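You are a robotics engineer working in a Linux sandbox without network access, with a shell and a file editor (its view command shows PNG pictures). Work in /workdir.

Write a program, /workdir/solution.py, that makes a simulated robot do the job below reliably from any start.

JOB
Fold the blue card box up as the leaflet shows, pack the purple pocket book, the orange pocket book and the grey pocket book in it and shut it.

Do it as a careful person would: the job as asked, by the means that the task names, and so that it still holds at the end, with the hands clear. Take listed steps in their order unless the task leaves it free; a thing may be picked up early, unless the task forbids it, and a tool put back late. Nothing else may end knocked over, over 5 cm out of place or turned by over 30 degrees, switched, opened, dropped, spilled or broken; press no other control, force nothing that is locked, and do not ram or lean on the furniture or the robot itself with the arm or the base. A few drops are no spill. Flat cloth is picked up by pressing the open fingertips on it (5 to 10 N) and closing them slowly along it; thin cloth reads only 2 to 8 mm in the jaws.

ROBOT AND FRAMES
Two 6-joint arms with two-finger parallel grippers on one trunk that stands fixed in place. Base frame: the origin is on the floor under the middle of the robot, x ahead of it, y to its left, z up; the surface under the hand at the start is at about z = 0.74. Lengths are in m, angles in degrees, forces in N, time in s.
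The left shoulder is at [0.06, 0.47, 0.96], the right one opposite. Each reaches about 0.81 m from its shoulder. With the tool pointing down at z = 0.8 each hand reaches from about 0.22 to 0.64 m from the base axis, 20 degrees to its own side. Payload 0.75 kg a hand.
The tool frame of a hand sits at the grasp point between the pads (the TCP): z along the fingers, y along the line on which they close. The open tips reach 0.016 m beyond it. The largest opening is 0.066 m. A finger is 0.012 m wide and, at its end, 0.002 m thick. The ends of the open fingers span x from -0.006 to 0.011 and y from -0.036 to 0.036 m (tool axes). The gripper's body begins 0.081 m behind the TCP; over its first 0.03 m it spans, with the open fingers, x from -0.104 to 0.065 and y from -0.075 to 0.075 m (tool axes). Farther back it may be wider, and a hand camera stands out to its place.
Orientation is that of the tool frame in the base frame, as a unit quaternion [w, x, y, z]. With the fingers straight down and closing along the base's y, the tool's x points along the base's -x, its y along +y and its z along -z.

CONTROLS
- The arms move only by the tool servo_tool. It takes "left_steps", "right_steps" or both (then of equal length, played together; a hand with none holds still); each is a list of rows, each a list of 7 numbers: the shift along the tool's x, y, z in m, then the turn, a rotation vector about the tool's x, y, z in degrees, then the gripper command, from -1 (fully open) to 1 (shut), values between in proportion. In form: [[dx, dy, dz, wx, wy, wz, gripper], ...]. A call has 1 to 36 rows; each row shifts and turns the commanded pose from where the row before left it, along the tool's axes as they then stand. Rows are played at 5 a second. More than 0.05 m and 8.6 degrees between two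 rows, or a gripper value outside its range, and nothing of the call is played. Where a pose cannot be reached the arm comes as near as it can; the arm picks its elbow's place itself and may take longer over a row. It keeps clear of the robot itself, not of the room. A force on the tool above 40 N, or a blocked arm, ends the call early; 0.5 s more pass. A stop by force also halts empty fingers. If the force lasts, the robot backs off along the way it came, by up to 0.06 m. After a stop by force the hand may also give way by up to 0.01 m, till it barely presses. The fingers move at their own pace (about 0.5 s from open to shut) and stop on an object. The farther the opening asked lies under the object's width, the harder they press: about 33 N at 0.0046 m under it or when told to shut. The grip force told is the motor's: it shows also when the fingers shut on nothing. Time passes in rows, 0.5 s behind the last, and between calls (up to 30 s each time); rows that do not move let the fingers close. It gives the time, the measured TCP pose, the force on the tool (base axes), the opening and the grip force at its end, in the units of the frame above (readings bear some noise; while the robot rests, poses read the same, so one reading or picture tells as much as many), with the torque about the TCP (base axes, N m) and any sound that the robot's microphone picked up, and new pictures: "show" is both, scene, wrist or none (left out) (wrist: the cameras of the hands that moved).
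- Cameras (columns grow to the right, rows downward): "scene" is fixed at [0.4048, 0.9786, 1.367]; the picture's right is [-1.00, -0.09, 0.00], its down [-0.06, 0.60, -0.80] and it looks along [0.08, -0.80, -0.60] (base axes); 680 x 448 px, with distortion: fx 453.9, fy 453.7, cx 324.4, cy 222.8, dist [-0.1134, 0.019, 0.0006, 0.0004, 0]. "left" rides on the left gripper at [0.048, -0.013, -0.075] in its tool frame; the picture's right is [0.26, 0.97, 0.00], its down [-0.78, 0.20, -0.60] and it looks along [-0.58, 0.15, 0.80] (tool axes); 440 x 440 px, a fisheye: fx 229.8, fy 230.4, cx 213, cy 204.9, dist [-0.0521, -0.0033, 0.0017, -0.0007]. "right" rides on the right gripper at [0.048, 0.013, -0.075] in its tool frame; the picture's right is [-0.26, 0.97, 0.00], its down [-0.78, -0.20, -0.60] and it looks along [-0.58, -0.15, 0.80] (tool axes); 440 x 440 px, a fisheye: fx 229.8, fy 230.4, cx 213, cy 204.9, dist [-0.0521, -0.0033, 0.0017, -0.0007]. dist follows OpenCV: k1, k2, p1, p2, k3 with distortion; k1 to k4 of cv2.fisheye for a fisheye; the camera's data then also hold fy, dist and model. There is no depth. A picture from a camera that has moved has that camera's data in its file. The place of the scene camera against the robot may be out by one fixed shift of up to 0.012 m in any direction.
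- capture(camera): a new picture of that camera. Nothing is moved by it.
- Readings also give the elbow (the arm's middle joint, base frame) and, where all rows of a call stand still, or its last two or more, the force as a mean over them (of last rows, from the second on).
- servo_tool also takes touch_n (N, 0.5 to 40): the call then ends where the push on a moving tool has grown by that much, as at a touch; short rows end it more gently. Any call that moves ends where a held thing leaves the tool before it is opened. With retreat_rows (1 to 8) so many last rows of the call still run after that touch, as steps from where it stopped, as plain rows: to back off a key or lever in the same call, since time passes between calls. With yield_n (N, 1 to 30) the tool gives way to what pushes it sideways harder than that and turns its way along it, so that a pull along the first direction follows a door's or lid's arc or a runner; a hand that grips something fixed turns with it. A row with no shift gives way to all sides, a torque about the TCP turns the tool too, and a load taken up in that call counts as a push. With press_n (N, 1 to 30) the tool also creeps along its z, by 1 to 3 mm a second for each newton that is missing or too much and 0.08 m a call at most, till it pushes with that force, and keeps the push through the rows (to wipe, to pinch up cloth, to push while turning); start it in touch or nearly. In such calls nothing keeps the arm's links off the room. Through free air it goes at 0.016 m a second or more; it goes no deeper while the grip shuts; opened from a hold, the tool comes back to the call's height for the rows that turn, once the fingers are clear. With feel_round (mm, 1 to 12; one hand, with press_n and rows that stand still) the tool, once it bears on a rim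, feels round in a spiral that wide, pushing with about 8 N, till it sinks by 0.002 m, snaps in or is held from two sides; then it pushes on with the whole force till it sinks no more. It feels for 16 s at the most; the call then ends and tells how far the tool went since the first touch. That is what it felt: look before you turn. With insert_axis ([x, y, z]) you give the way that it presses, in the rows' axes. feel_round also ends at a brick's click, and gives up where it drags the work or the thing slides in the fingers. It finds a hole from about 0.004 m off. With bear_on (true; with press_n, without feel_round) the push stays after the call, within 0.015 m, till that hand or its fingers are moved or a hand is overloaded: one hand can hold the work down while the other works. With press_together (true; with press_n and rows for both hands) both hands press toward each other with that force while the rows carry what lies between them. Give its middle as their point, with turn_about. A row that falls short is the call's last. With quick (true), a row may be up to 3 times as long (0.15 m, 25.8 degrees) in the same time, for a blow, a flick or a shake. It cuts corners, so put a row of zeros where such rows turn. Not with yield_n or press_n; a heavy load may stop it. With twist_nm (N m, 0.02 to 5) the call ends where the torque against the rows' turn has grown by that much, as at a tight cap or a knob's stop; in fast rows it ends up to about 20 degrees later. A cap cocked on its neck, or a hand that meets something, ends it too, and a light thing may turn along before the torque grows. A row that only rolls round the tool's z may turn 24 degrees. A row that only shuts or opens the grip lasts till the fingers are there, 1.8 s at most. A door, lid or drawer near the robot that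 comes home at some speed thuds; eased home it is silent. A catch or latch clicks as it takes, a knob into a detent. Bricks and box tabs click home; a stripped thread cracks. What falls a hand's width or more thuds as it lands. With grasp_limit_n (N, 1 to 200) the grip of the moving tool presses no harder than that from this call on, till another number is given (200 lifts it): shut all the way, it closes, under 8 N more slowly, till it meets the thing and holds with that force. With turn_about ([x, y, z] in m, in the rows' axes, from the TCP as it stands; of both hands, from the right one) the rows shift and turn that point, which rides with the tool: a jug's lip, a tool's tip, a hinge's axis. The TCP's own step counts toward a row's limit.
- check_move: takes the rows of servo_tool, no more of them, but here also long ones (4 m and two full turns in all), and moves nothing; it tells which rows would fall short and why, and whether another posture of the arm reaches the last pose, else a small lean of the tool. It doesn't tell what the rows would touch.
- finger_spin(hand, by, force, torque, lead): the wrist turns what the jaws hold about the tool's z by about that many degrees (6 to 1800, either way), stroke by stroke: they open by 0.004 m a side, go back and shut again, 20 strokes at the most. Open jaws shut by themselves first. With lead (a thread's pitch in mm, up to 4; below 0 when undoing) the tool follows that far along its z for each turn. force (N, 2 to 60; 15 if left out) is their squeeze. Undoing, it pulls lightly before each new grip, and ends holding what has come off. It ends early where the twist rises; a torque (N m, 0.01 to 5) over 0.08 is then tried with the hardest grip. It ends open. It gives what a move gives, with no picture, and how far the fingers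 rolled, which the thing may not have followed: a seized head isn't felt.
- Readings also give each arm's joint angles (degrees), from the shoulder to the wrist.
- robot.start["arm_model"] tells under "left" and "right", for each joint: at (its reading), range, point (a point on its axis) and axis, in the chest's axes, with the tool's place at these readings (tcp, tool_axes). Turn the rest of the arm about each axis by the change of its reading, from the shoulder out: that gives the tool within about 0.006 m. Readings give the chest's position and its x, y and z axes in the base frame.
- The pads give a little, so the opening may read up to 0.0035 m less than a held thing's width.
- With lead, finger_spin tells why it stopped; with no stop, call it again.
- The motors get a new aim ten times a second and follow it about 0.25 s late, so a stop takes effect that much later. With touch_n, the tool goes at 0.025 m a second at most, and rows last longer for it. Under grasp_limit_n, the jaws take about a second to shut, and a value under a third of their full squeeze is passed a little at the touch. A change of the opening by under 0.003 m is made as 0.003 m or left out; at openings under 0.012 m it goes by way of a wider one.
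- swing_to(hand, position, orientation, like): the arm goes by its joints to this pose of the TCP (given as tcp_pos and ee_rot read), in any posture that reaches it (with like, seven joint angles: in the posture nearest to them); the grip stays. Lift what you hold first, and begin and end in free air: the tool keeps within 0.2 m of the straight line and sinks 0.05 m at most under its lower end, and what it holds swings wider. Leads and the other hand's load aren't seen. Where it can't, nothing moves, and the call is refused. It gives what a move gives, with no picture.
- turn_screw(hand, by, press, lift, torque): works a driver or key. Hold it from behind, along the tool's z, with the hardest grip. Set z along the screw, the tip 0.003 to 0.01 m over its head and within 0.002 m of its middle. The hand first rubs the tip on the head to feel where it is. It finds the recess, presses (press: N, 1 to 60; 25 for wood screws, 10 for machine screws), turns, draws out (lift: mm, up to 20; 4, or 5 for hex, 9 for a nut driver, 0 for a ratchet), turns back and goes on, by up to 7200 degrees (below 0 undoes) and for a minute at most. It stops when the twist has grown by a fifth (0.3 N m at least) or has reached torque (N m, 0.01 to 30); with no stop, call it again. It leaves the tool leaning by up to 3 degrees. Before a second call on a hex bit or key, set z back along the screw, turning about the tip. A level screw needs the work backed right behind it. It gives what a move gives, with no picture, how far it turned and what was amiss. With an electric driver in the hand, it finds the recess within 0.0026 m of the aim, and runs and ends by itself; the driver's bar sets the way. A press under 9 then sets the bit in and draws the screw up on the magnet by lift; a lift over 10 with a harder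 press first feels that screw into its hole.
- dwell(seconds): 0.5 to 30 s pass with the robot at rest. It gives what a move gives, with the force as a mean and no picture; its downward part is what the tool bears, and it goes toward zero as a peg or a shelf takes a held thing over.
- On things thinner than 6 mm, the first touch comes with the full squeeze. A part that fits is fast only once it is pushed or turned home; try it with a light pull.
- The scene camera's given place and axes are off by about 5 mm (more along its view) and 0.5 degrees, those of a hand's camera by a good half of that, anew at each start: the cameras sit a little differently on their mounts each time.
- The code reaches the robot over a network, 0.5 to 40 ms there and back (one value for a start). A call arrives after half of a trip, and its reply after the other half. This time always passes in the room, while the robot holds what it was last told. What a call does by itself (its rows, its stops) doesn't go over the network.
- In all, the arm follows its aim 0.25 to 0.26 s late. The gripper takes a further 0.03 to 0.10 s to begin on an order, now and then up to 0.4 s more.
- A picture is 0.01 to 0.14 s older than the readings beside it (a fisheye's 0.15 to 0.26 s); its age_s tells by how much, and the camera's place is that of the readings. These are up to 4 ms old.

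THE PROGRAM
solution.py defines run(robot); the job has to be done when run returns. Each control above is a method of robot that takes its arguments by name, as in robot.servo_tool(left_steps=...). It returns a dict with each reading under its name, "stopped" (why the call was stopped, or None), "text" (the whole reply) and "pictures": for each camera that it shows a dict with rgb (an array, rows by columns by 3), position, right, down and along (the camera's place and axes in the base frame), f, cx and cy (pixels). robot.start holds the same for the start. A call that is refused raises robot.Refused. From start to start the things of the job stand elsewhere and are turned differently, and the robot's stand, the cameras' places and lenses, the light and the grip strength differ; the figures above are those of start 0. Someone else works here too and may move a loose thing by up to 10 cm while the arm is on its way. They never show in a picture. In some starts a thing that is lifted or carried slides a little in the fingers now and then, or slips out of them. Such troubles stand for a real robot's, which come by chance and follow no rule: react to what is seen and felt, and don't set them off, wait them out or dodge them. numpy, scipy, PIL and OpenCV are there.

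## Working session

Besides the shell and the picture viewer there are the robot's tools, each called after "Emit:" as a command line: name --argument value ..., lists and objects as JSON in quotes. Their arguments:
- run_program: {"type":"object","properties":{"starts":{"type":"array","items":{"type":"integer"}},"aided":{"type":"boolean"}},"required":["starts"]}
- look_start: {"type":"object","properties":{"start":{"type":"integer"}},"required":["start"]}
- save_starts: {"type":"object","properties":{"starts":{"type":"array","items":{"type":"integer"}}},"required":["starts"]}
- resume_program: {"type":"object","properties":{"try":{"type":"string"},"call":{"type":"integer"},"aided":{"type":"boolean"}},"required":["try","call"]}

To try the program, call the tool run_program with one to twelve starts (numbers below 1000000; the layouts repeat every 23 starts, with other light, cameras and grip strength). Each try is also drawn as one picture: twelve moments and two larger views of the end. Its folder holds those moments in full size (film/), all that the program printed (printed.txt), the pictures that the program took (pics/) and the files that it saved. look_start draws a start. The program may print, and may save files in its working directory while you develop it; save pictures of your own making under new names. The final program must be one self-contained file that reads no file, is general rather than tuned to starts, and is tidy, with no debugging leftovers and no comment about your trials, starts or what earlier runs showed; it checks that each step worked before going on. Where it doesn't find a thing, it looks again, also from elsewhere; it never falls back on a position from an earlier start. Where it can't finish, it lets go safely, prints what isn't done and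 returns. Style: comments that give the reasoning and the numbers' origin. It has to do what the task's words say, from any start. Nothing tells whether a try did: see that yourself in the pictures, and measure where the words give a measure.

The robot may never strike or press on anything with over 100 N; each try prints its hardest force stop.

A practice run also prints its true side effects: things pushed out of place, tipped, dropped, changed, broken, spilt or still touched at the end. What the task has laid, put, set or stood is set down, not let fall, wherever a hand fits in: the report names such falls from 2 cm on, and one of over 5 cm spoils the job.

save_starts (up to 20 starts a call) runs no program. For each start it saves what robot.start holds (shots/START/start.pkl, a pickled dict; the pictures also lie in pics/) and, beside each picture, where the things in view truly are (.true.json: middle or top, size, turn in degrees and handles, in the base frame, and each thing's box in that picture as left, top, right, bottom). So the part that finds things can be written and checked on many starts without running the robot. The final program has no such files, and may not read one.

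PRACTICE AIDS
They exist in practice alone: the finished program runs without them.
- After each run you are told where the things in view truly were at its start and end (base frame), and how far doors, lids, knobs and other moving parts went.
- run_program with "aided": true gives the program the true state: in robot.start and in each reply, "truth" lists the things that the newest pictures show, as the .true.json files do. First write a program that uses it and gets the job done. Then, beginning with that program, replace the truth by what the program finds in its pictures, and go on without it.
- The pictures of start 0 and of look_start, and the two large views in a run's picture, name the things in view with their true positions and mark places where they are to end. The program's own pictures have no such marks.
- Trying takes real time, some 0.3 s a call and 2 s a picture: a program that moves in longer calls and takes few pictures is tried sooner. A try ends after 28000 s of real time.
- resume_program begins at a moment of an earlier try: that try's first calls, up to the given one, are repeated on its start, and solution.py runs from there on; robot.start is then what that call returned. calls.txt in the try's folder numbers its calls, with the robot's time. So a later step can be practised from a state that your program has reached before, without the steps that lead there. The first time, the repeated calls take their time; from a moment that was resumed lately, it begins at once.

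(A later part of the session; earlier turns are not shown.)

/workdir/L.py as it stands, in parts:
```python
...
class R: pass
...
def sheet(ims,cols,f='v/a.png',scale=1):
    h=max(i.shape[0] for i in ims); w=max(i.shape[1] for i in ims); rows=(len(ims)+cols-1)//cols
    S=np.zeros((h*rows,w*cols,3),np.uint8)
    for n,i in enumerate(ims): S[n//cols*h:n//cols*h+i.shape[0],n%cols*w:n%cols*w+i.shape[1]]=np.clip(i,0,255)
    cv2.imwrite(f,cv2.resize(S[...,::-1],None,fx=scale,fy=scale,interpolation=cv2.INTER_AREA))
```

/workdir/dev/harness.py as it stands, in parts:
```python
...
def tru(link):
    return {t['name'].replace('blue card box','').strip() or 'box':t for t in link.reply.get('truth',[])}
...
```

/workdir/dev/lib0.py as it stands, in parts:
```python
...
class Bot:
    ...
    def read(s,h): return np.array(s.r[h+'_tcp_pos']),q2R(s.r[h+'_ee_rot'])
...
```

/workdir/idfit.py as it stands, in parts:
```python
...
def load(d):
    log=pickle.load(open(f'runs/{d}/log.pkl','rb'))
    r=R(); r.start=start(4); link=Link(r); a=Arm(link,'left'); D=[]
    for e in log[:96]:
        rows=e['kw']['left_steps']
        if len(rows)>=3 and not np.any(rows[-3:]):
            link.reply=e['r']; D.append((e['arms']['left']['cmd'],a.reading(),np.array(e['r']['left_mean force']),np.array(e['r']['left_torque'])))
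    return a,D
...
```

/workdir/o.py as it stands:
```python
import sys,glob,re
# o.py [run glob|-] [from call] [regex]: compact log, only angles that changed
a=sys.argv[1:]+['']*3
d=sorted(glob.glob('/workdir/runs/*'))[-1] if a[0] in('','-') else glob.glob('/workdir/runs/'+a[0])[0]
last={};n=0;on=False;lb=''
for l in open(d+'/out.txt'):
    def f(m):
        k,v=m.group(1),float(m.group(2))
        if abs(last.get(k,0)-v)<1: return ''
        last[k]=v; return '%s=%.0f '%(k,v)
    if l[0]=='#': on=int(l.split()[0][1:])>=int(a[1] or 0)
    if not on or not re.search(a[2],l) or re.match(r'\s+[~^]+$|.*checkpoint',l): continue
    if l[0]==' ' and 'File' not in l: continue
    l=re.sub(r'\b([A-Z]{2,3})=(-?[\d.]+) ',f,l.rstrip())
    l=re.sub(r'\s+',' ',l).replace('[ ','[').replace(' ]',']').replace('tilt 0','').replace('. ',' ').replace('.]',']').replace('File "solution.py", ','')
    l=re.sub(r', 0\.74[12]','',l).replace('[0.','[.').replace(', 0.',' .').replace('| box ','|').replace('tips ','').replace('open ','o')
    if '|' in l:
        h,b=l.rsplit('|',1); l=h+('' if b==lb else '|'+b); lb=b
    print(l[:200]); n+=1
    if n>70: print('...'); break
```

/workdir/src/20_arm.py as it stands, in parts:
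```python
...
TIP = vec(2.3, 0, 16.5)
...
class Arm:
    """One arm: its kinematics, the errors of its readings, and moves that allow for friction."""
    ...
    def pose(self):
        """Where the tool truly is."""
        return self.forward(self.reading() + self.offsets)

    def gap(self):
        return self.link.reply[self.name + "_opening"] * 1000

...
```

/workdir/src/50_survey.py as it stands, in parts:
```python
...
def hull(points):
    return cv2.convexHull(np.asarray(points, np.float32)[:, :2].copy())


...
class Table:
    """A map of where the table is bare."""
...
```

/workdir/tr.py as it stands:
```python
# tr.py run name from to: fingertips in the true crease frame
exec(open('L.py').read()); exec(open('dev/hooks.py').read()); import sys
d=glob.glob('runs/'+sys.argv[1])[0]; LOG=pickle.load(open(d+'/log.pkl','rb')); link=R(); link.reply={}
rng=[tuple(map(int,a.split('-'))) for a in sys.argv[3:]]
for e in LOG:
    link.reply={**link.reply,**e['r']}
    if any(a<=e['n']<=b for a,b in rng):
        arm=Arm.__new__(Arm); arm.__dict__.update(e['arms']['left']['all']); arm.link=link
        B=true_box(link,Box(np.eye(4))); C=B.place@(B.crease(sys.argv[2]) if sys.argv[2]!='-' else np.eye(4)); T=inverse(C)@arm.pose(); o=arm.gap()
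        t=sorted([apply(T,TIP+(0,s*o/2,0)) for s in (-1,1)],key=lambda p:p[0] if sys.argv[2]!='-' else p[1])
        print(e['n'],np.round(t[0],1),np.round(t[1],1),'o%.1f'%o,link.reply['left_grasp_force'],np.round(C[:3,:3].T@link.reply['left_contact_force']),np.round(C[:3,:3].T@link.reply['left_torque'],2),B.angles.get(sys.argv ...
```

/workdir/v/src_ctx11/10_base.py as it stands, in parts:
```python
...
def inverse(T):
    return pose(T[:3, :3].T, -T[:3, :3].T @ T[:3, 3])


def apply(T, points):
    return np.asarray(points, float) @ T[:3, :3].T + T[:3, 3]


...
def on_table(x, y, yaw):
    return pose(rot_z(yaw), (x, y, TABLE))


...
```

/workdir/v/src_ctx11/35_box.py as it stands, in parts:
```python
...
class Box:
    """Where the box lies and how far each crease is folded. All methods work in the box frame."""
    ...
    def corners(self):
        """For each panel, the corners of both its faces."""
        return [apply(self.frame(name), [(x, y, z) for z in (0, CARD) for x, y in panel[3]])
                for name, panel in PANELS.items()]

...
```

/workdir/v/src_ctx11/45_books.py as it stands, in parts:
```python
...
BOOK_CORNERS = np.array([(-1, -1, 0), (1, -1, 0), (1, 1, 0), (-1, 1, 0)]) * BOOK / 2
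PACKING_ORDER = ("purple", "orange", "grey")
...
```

```bash
cd /workdir && python3 o.py 085_start19 890 | head -44 | cut -c1-170
```

```text
#890 see 0.91 160 err [.7 -7.3] -0.3 iw+2 LS=90 RS=89 LFE=90 RFE=90 LBE=88 RBE=87 FW=89 WT=91 IW=88 |[.256 .192] -96 
#890 slide [329.45 153.33] -67
#904 see 0.94 207 err [-2.6 -7.1] -0.4 iw+2 |[.338 .147] -68 
#913 hold [90.2 -49.4 50.1] [90.2 -49.4 50.1] o0.0 16.5 F [3 -2 26] RFE=91 FW=90 WT=94 IW=85 RW=92 
#922 grip [73.8 228.1 22.1] [73.8 230.1 22.1] o2.0 26.8 F [2 3 -1] RFE=90 FW=90 WT=95 FL=89 LW=92 
#924 lift [70.3 115.3 174] [70.3 117.2 174.6] o2.0 26.7 F [6 4 -2] BW=60 LID=11 FL=39 |[.336 .147] -67 
#928 behind [70.1 155.8 54.7] [70.6 221.8 54.7] o66.0 0.1 F [1 2 2] BW=28 LID=0 FL=57 |[.339 .147] -68 
#930 push [70.2 -70.4 113.5] [70.3 -4.4 113.1] o66.0 0.0 F [1 3 3] RBE=90 BW=90 LID=47 
#932 over [74.4 -50.4 135.9] [75.1 -3.3 119.7] o49.8 0.1 F [-6 -2 2] LID=44 
#933 tuck 147 [69.9 -58.1 110] [69.4 -13.4 105.1] o45.0 0.7 F [6 4 -1] LID=55 |[.338 .147] -68 
#934 tuck 149 [70.3 -57.3 97.9] [69.9 -15.3 100.3] o42.0 0.4 F [6 1 -1] LID=58 FL=70 
#935 tuck 151 [70.6 -50.8 87.2] [70.2 -12.4 95.5] o39.3 0.7 F [1 -1 4] BW=84 LID=68 FL=81 
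#936 tuck 152 0.9 [66.9 -47.5 82.7] [66.6 -16.2 94.5] o33.5 1.2 F [1 -3 4] FL=93 |[.339 .146] -68 
#937 tuck 154 2.3 [66.7 -45.8 75.7] [66.3 -16.1 91.2] o33.5 1.0 F [1 -4 4] LID=71 FL=103 
#938 tuck 156 3.2 [66.7 -46.1 71.5] [66.5 -16.9 87.8] o33.5 1.1 F [1 -4 3] LID=73 FL=105 RW=91 
#939 tuck 160 2.8 [66.6 -46.4 63.8] [66.4 -18.2 82] o33.5 1.6 F [1 -3 4] BW=85 LID=76 FL=108 
#940 tuck 164 0.7 [66.2 -46.6 58.6] [66 -19.4 78.1] o33.5 1.5 F [-1 -3 7] 
#942 free [75.2 -71 79.5] [75.3 -23.5 79.7] o47.5 0.0 F [-3 -0 2] FL=93 |[.337 .145] -69 
#943 home [74.2 -73.4 67.8] [73.9 -25.9 68.2] o47.5 0.1 F [-12 -1 30] BW=86 LID=83 |[.339 .143] -69 
#946 up [73.2 -79.2 208.3] [73 -31.7 208.2] o47.5 0.1 F [1 -0 -4] |[.34 .141] -69 
#952 see 0.99 130 err [-1.4 -8.9] -0.4 lbe-2 wt-5 iw+6 fl-3 LBE=89 
#960 hold [90.1 -51.4 50.4] [90.1 -51.4 50.4] o0.0 17.2 F [4 -3 22] |[.34 .144] -69 
#967 push [70.5 -73 112.7] [70.9 -7.5 112.2] o65.5 0.0 F [1 -0 3] WT=93 IW=86 LID=82 |[.341 .144] -69 
#969 over [72.4 -52.3 129.8] [72.8 -5.3 113.5] o49.8 0.0 F [-6 -2 -0] 
#970 tuck 147 [69.9 -60.1 106.2] [69.8 -14.6 101.1] o45.7 0.1 F [7 3 -2] 
#971 tuck 149 [69.5 -52.6 94.9] [69.1 -9.8 97.5] o42.8 0.0 F [7 3 -1] 
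#972 tuck 151 [68.6 -40.5 86] [67.6 -2.7 94.5] o38.7 0.0 F [-0 1 2] 
#973 tuck 152 -3.0 [64.6 -34.1 80.7] [63.8 -1.6 93.2] o34.8 0.1 F [1 1 2] 
#974 tuck 154 -3.0 [66.3 -34.4 76.5] [65.6 -6.3 91.3] o31.8 0.1 F [0 1 2] 
#975 tuck 156 -3.0 [65.6 -34.3 73] [65 -7 88.7] o31.5 0.0 F [-0 1 4] 
#976 tuck 160 -3.0 [66.4 -34.3 71.8] [65.9 -9 88.9] o30.5 0.1 F [-5 -1 13] 
#977 tuck 164 -3.0 [66.4 -34.1 71.5] [66 -9.3 90.4] o31.2 0.0 F [-14 -2 25] LID=83 
#978 the left arm was stopped in row 2 (left hand): the force on the tool passed its limit at 49 N (the readings are from after the stop); the commanded pose is now the m
#986 SOUND heard: thud, thud, thud, thud
#990 see -59.74 0 err [16.6 -335.6] -63.3 |[.375 .445 .109] 176 tilt 91
#990 see 0.00 0 err [137.5 -348.7] -85.3 
#993 see -97.58 0 err [-80.1 -340.6] -71.3 
#993 see -0.02 0 err [-257.7 -201.2] -77.3 
#996 see -109.54 0 err [-12.3 -259.4] -73.3 
#996 see -0.16 0 err [-253.6 -182] -95.3 
#996 Traceback (most recent call last):
 line 1976, in run
 line 2034, in main
 line 1914, in shut
```

```bash
cd /workdir && cat > tc.py <<'E'
# tc.py run a-b: both hands in the program's box frame
exec(open('L.py').read()); import sys
d=glob.glob('runs/'+sys.argv[1])[0]; LOG=pickle.load(open(d+'/log.pkl','rb')); link=R(); link.reply={}
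rng=[tuple(map(int,a.split('-'))) for a in sys.argv[2:]]
for e in LOG:
    link.reply={**link.reply,**e['r']}
    if any(a<=e['n']<=b for a,b in rng):
        nm='right' if 'right_steps' in e['kw'] else 'left'
        arm=Arm.__new__(Arm); arm.__dict__.update(e['arms'][nm]['all']); arm.link=link
        B=e['bench']['box']['place']; T=inverse(B)@arm.pose(); t=tru(link); g=lambda k:round(t[k]['now']) if k in t else None
        print(e['n'],nm[0],len(e['kw'].get(nm+'_steps',[])),apply(T,TIP).round(),T[:3,2].round(2),'o%.1f'%arm.gap(),(B[:3,:3].T@link.reply[nm+'_contact_force']).round(),[g(k) for k in ('back wall','lid','lid flap')],'box' in t and (t['box']['centre'],t['box']['yaw']),(e['r'].get('stopped') or '')[:20])
E
python3 tc.py 085_start21 900-900 927-937; python3 tc.py 085_start19 941-942 977-986
```

```text
900 r 1 [ 90. -52.  50.] [-0.83  0.   -0.56] o0.0 [ 3. -1. 20.] [0, None, None] ([0.326, 0.239, 0.742], -76.0) 
927 l 3 [ 72. -36.  70.] [ 0.26  0.57 -0.78] o33.1 [-0. -4.  3.] [86, 78, 102] ([0.326, 0.239, 0.742], -76.0) 
928 l 12 [ 73. -42.  80.] [ 0.26  0.02 -0.96] o48.4 [-4.  0.  5.] [86, 76, 90] ([0.326, 0.239, 0.742], -76.0) 
929 r 10 [143. -62.  51.] [-0.81 -0.03 -0.58] o0.0 [ 5. -4.  1.] [None, 76, 90] ([0.325, 0.185, 0.742], -74.0) stopped in row 10 (r
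930 l 2 [ 75. -46.  78.] [ 0.26  0.01 -0.97] o60.1 [-1.  0.  0.] [None, 76, 90] ([0.325, 0.186, 0.742], -74.0) 
931 l 2 [ 64. -48. 120.] [ 0.26  0.01 -0.96] o60.1 [ 1.  0. -3.] [None, 76, 90] ([0.325, 0.187, 0.742], -74.0) 
932 l 5 [ 64. -47. 206.] [ 0.27  0.02 -0.96] o60.1 [ 1.  0. -4.] [85, 76, 90] ([0.325, 0.187, 0.742], -74.0) 
933 r 2 [143. -64.  50.] [-0.8  -0.04 -0.59] o0.0 [-5.  6.  0.] [85, 76, 90] ([0.322, 0.184, 0.742], -73.0) 
934 r 2 [174. -72.  61.] [-0.79 -0.05 -0.61] o0.0 [-5.  6. -6.] [85, 76, 90] ([0.316, 0.152, 0.748], -72.0) 
935 r 6 [175. -69. 190.] [-0.8  -0.04 -0.6 ] o0.0 [-1.  1. -3.] [None, 40, 62] ([0.28, 0.138, 0.742], -80.0) 
936 l 14 [-234.   10.  275.] [ 0.01 -0.01 -1.  ] o60.1 [2. 4. 2.] [46, 40, 62] ([0.28, 0.138, 0.742], -80.0) 
937 r 4 [175. -68. 199.] [-0.8  -0.04 -0.6 ] o0.0 [-0.  1. -4.] [46, 40, 62] ([0.28, 0.138, 0.742], -80.0) 
941 l 12 [ 75. -47.  80.] [ 0.27  0.01 -0.96] o47.8 [-5. -1.  3.] [86, 77, 93] ([0.339, 0.146, 0.742], -68.0) 
942 r 9 [147. -51.  93.] [-0.83  0.   -0.56] o0.0 [-3.  5. -4.] [86, 77, 93] ([0.337, 0.145, 0.741], -69.0) 
977 l 3 [ 66. -22.  81.] [ 0.24  0.59 -0.77] o31.2 [-14.  -2.  25.] [86, 83, 93] ([0.341, 0.144, 0.741], -69.0) 
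978 l 12 [ 66. -18.  86.] [ 0.24  0.6  -0.76] o39.5 [-2.  1. -2.] [86, 82, 93] ([0.342, 0.144, 0.741], -69.0) stopped in row 2 (le
979 l 2 [ 67. -13.  89.] [ 0.24  0.6  -0.76] o51.0 [-9.  1.  0.] [87, 82, 94] ([0.343, 0.144, 0.741], -69.0) 
980 l 2 [ 54. -26. 120.] [ 0.24  0.61 -0.75] o50.8 [ 8.  6. -6.] [90, 62, 63] ([0.328, 0.152, 0.749], -67.0) 
981 l 5 [ 61. -42. 193.] [ 0.27  0.6  -0.75] o51.0 [ 0.  1. -4.] [70, 44, 63] ([0.344, 0.152, 0.786], -67.0) 
982 r 2 [ 84. -46.  67.] [-0.85  0.01 -0.52] o0.0 [-0. -0. -4.] [68, 46, 63] ([0.343, 0.152, 0.786], -67.0) 
983 r 2 [119. -38. 106.] [-0.86  0.04 -0.51] o0.0 [-3.  6. -4.] [68, 46, 63] ([0.343, 0.152, 0.786], -67.0) 
984 r 6 [123. -45. 222.] [-0.86  0.04 -0.51] o0.0 [-0.  1. -4.] [68, 46, 63] ([0.343, 0.152, 0.786], -67.0) 
985 l 4 [ 62. -42. 200.] [ 0.27  0.6  -0.75] o51.2 [ 1.  1. -3.] [64, 46, 63] ([0.342, 0.151, 0.788], -67.0) 
986 l 15 [-329.   72.  283.] [-0.02  0.   -1.  ] o51.2 [2. 4. 2.] [None, None, None] ([0.375, 0.445, 0.109], 176.0) 
```

```bash
cd /workdir && cat > bk.py <<'E'
exec(open('L.py').read()); import sys
d=glob.glob('runs/'+sys.argv[1])[0]; LOG=pickle.load(open(d+'/log.pkl','rb')); last={}; 
for e in LOG:
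    link=R(); link.reply=e['r']; t=tru(link)
    if e['n']<int(sys.argv[2]) or 'box' not in t: continue
    B=on_table(*np.array(t['box']['centre'][:2])*1000,t['box']['yaw'])
    for c in PACKING_ORDER:
        b=t.get(c+' pocket book')
        if b:
            p=apply(inverse(B),np.array(b['centre'])*1000)
            if abs(p[0])<110 and abs(p[1])<70 and p[2]<40 and np.abs(p-last.get(c,99)).max()>2.5: last[c]=p; print(e['n'],c[0],p.round(),(b['yaw']-t['box']['yaw']+90)%180-90,end='; ')
print()
E
python3 bk.py 085_start19 732; python3 bk.py 085_start21 751;  python3 o.py 085_start19 732 | head -16 | cut -c1-150
```

```text
769 p [-59.  11.  19.] -1.0; 770 p [-58.  11.  22.] 0.0; 771 p [-59.   9.  18.] 0.0; 772 p [-56.   9.  19.] 0.0; 773 p [-57.   7.  11.] -1.0; 811 o [60.  9. 24.] 1.0; 812 o [58. 14. 24.] 2.0; 813 o [58. 11. 27.] 2.0; 814 o [63. 14. 29.] 1.0; 815 o [58.  9. 24.] 1.0; 816 o [61. 12. 18.] 1.0; 817 o [57. 12. 11.] 1.0; 829 o [46.  8. 19.] -2.0; 830 o [48.  7. 16.] -1.0; 831 o [48.  6. 12.] -2.0; 843 p [-71.   9.  11.] -1.0; 843 o [58.  7. 11.] 0.0; 881 g [-10.   9.  26.] -1.0; 883 g [-10.   5.  16.] -1.0; 884 g [-9.  5. 11.] -1.0; 910 p [-74.   8.  11.] -1.0; 980 p [-74.   7.  20.] -1.0; 980 o [57.  5. 20.] 0.0; 980 g [-10.   3.  19.] -1.0; 986 p [ -79.   57. -732.] -18.0; 986 o [ -12.  -17. -709.] 0.0; 
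763 p [-56.   7.  20.] 0.0; 765 p [-56.   8.  12.] 1.0; 791 o [59.  5. 22.] -1.0; 793 o [60.  6. 19.] -1.0; 794 o [58.  7. 12.] -1.0; 806 p [-68.  10.  11.] 0.0; 806 o [63.  7. 11.] 0.0; 868 g [ 0.  6. 23.] 0.0; 870 g [-1.  7. 12.] 0.0; 934 p [-69.  11.  17.] -1.0; 934 o [62.  7. 17.] 0.0; 934 g [-2.  7. 17.] -1.0; 935 p [-70.  19.  12.] 3.0; 935 o [48. 16. 12.] -1.0; 935 g [-6. 19. 12.] -1.0; 949 o [48. 12. 12.] -2.0; 951 g [-7. 17. 12.] -1.0; 
#732 see 0.99 147 err [.8 -8.1] -0.5 iw+2 fl-2 lw-2 LS=92 RS=89 LBE=88 RBE=87 WT=91 IW=88 FL=60 LW=92 RW=92 |[.259 .199] -97 
#737 purple 0.81 [552 -205] err [-7 2] -1
#744 carry right gap 53.2 h 44 tilt [0 0]
#753 purple 0.85 [379 -2] err [-7 0] 0
#758 purple 0.82 [377 -1] err [-9 1] 0
#766 carry left gap 53.2 h 70 tilt [0 0]
#777 purple 0.62 [266 256] err [-7 -1] -1
#782 orange 0.76 [548 -79] err [-7 2] 0
#786 carry right gap 54.2 h 44 tilt [6 -10]
#798 orange 0.87 [378 -3] err [-7 -1] 0
#803 orange 0.88 [375 -3] err [-10 -1] -2
#808 carry left gap 53.2 h 70 tilt [0 0]
#820 orange 0.82 [253 138] err [-9 1] 0
#826 carry left gap 53.2 h 70 tilt [0 0]
#835 orange 0.80 [249 143] err [-8 0] 0
#849 grey 0.86 [434 -151] err [-5 1] 0
```

```bash
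cd /workdir && sed -n '/^def match_box/,/^def find_cut_edge/p' src/50_survey.py
```

```text
def match_box(camera, box, loose, reach, turn):
    """The place, and the angles of the `loose` creases, whose outline best covers the blue.

    Also returns the share of the blue that this explains."""
    step, half = 2.5, 340.0
    low, size, margin = vec(-half, 50 - half), int(2 * half / step), int(reach / step)

    def evidence(margin):
        view = camera.plan_view(box.place, low - margin * step, low + (size + margin - 0.5) * step, step)
        masks = colour_masks(camera.tint(view))
        return masks["card"].astype(np.float32) - masks["wood"], apply(inverse(box.place), camera.pose[:3, 3])

    for _ in range(2 if loose else 1):
        (blue, eye), best = evidence(margin), (-np.inf, None)
        for yaw in np.arange(-turn, turn + 1, 2):
            turned = about(50 * Y, rot_z(yaw))
            mask = silhouette(box, eye, low, size, step, turned)
            score = cv2.matchTemplate(blue, mask.astype(np.float32), cv2.TM_CCORR)
            row, column = np.unravel_index(np.argmax(score), score.shape)
            if score[row, column] > best[0]:
                best = (score[row, column], pose(p=vec(column - margin, row - margin, 0) * step) @ turned)
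        box = Box(box.place @ best[1], box.angles)
        (blue, eye), margin, turn = evidence(0), 6, 2
        for name, angles in loose.items():
            # Of angles that look alike, the one nearest to what is expected wins.
            cost = cv2.contourArea(hull(PANELS[name][3])) / 2500
            box = max((box.folded({name: a}) for a in angles), key=lambda other: (
                (blue * silhouette(other, eye, low, size, step)).sum() - cost * abs(other.angles[name] - box.angles[name])))
    mask = silhouette(box, eye, low, size, step)
    near = cv2.dilate(mask, np.ones((21, 21))) > 0
    wrong = ((blue < 0) & (mask > 0)).sum() + ((blue > 0) & near & (mask == 0)).sum()
    return box, 1 - (wrong + 50) / (((blue > 0) & near).sum() + 50)


def fit_box(camera, box, loose):
    """Refine the place and the folded creases on the box's outline against the table."""
    names = [name for name in PANELS if box.angles[name] or name in loose]
    doubt = vec(5, 5, 2, *(8 if name in loose else 2 for name in names))
    camera = camera.placed(inverse(box.place) @ camera.pose)
    eye, low = camera.pose[:3, 3], vec(-400, -350)

    def model(x):
        return box.folded({name: box.angles[name] + a for name, a in zip(names, x[3:])}), pose(rot_z(x[2]), (*x[:2], 0))

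    def rims(x):
        other, move = model(x)
        return cast(np.concatenate([apply(T, RIMS[name]) for name, T in faces(other, eye, move).items()], 1), eye)

    x = np.zeros(len(doubt))
    for radius in (7, 5, 3, 2.5):
        (other, move), (points, ahead) = model(x), rims(x)
        normals = np.cross(ahead - points, Z)
        normals /= np.linalg.norm(normals, axis=1)[:, None] + 1e-9
        mask = silhouette(other, eye, low, 1600, 0.5, move)
        out, back = (camera.sample(mask, ((points + d * normals)[:, :2] - low) / 0.5).astype(int) for d in (0.8, -0.8))
        outer = out != back
        pixels, normal, offset, found = card_edge(camera, points[outer], (normals * (back - out)[:, None])[outer], radius)
        J = np.column_stack([((camera.project(rims(x + d)[0][outer]) - pixels) * normal).sum(1) / 0.05
                             for d in 0.05 * np.eye(len(x))])
        change = np.zeros(len(x))
        for n in range(8):
            # Neighbouring points err alike, so each counts as a measurement to no better than 1 px.
            weight = found / (1 + ((offset - J @ change) / max(0.6, radius / (1 + n))) ** 2)
            change = np.linalg.solve(J.T @ (J * weight[:, None]) + np.diag(doubt ** -2.0),
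                                     J.T @ (weight * offset) - x / doubt ** 2)
        x += change
    other, move = model(x)
    angles = {**box.angles, **{name: other.angles[name] for name in loose}}
    return Box(box.place @ move, angles), int((found & (np.abs(offset - J @ change) < 1)).sum())


def find_cut_edge(camera, box, name, angles):
```

```bash
cd /workdir && python3 o.py 085_start8 0 'slide|see' | cut -c1-120; cat > t1.py <<'E'
exec(open('L.py').read()); import sys
d='runs/085_start8'; t=Table.__new__(Table); t.__dict__.update(pickle.load(open(d+'/table.pkl','rb'))); e=pickle.load(open(d+'/log.pkl','rb'))[-1]
im=np.zeros(t.free.shape+(3,),np.uint8); im[t.air>0]=(60,60,110); im[t.free>0]=(200,190,160)
pl=lambda p,c:cv2.polylines(im,[((np.array(p)[:,:2]-t.LOW)/t.STEP).astype(np.int32)],True,c,1)
pl(t.firm[:,0],(0,150,0)); B=Box(**e['bench']['box'])
for c in B.corners(): pl(hull(apply(B.place,c))[:,0],(0,0,255))
for b in e['bench']['d']['books'].values(): pl(hull(apply(b,BOOK_CORNERS))[:,0],(255,0,0))
sheet([im.transpose(1,0,2)[::-1,::-1],cv2.imread(d+'/pics/004_scene.png')[60:327,60:594,::-1]],2)
E
python3 t1.py
```

```text
#55 slide [459.33 66.8] 67
#68 see 0.99 177 err [5.7 -2.2] 0.8 |[.456 .062] 66 
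#89 see 0.99 129 err [6 -1.6] 0.5 RS=29 |[.457 .06] 66 
#107 see 0.99 163 err [6.3 -2] 0.7 RS=79 RFE=-1 RBE=-1 |[.456 .057] 65 
#125 see 0.99 181 err [6.7 -1.6] 0.8 RS=92 RFE=-33 RBE=-33 |[.456 .052] 65 
#125 slide [455.34 63.76] 59
#137 see 0.99 220 err [6.6 -0.9] 0.7 |[.452 .059] 58 
#156 see 0.99 191 err [6.2 -1.2] 0.7 LS=6 |[.456 .063] 58 
#175 see 0.99 186 err [6.2 -0.7] 0.7 LS=29 |[.468 .08] 58 
#195 see 0.99 209 err [6.8 -0.2] 0.7 ls-2 LS=72 LFE=-1 LBE=-1 |[.469 .084] 57 
#211 see 0.97 188 err [6.7 -0.2] 0.8 lfe-20 lbe-19 LS=88 LFE=-12 LBE=-13 |[.47 .088] 57 
#228 see 0.99 206 err [7 -0.7] 0.7 lfe+4 lbe+4 LS=93 LFE=-36 LBE=-36 |[.473 .094] 57 
#231 see 0.98 138 err [6.4 -0.3] 0.5 lfe+4 rfe-6 lbe+4 
```

View /workdir/v/a.png

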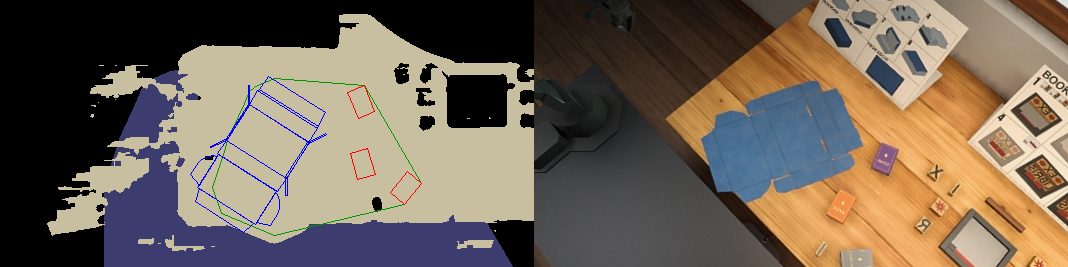

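```bash
cd /workdir && python3 o.py 085_start19 84 | head -8 | cut -c1-160; python3 tr.py 085_start19 'left side' 106-111;  python3 o.py 085_start11 548 | head -12 | cut -c1-160;  python3 tr.py 085_start11 - 559-562
```

```text
#84 see 0.99 145 err [-7.1 -6.7] -0.5 ls+2 LS=35 |[.387 .117] -48 
#92 left side top 45 d=21 O=33.8 [-1.1 -0.3 21.3] [-20.6 -0.3 1.9] o27.5 0.0 F [14 -0 20] LS=113 |[.388 .116] -48 
#93 closed g=147 end=12.5 [-14.4 -0.3 10] [-22.2 -0.4 2] o11.2 0.0 F [14 -1 22] LS=136 LFE=-3 LBE=-3 |[.389 .114] -49 
#101 see 0.99 143 err [-7 -6.9] -0.6 LS=79 LFE=-1 LBE=-1 |[.39 .113] -49 
#110 left side top 35 d=46 O=36.2 [-8.9 0.5 28.1] [-46.8 0.3 1.6] o46.2 0.1 F [13 1 23] LS=112 
#111 the left arm was stopped in row 9 (left hand): the force on the tool passed its limit at 40 N (the readings are from after the stop); the commanded pose is
#117 see 0.98 144 err [-6.2 -7.3] -0.5 lfe+10 lbe+10 LS=82 LFE=-10 LBE=-10 |[.423 .082] -45 
#126 left side top 35 d=46 O=36.2 [-45.4 0.3 1.7] [-7.3 -0 28.3] o46.5 0.1 F [11 -1 21] LS=112 |[.423 .082] -46 
106 [-39.    6.6   1.1] [26.8  5.7  1.2] o65.8 0.0 [1. 1. 4.] [ 0.04 -0.1   0.  ] 78.8 0.741
107 [-39.2   6.4   1. ] [26.3  5.8  0.9] o65.5 0.1 [-1. -1. 11.] [-0.13  0.25 -0.05] 78.8 0.741
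108 [-39.4   6.7   0.8] [9.9 6.1 0.9] o49.3 0.1 [ 0.  1. 12.] [-0.    0.11 -0.02] 81.2 0.741
109 [-39.4   6.7   0.7] [10.4  6.2  0.9] o49.8 0.1 [-0.  1. 18.] [-0.15  0.5  -0.02] 80.8 0.741
110 [-39.8   6.7   1.6] [-1.9  6.5 28.1] o46.2 0.1 [13.  0. 23.] [-0.01  0.16  0.02] 111.9 0.741
111 [-32.2   6.6   3.5] [-12.2   6.5  18.1] o24.8 1.9 [1. 1. 3.] [-0.03 -0.08 -0.01] 136.9 0.741
#556 push [37.6 -65 38.9] [38.6 1 38.9] o66.0 1.3 F [-6 -11 3] LS=92 RS=92 LFE=90 RFE=90 LBE=88 RBE=88 FW=89 WT=75 |[.381 .214] -100 
#557 lean [36.6 -65.6 38.6] [36.3 -10 74.1] o66.0 1.1 F [5 1 -4] FW=83 WT=74 |[.384 .214] -100 
#558 over [34.7 -68.8 37.4] [35 -21.7 67.8] o56.1 12.6 F [-0 -6 11] FW=77 WT=82 |[.384 .214] -101 
#560 wrap [34 -55.8 43.4] [34.5 -8.8 60.6] o50.1 0.7 F [-4 -4 2] FW=64 WT=97 IW=2 |[.41 .208] -101 
#561 wrap [36.3 -51.1 51] [36.9 -4.9 53.4] o46.2 0.0 F [-7 -10 20] LFE=91 IW=12 |[.415 .205] -101 
#562 the left arm was stopped in row 5 (left hand): the force on the tool passed its limit at 49 N (the readings are from after the stop); the commanded pose is
#575 see 0.97 179 err [-3.2 -0.1] 0.6 lbe+2 wt-5 iw-12 LFE=88 FW=50 WT=86 |[.422 .204] -100 
#575 slide [422.71 207.28] -99
#586 slide [422.71 207.28] -99
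#610 hold [90.6 22.9 49] [90.6 22.9 49] o0.0 16.4 F [8 -2 24] RFE=89 |[.423 .207] -100 
#618 push [35.3 -67.5 39.4] [36.1 -1.5 39] o66.0 0.3 F [-6 -14 4] LFE=90 FW=86 
#619 lean [33.6 -66.9 37.6] [33 -11 72.7] o66.0 0.0 F [4 3 -5] FW=82 |[.426 .207] -100 
559 [ 33.2 -80.3  38.1] [ 31.9 -37.5  64.2] o50.1 0.0 [2. 1. 0.] [-0.01  0.08  0.09] [67, 92, 2] 0.741
560 [ 31.8 -85.5  43.4] [ 30.4 -38.4  60.6] o50.1 0.7 [-4. -5.  2.] [ 0.09 -0.05 -0.07] [64, 97, 2] 0.742
561 [ 31.5 -86.3  51. ] [ 30.7 -40.2  53.4] o46.2 0.0 [ -7. -10.  20.] [0.57 0.19 0.02] [63, 98, 12] 0.741
562 [ 31.9 -82.   49.7] [ 30.7 -39.5  52.2] o42.6 0.0 [-0. -2.  8.] [0.32 0.09 0.  ] [64, 89, 24] 0.741
```

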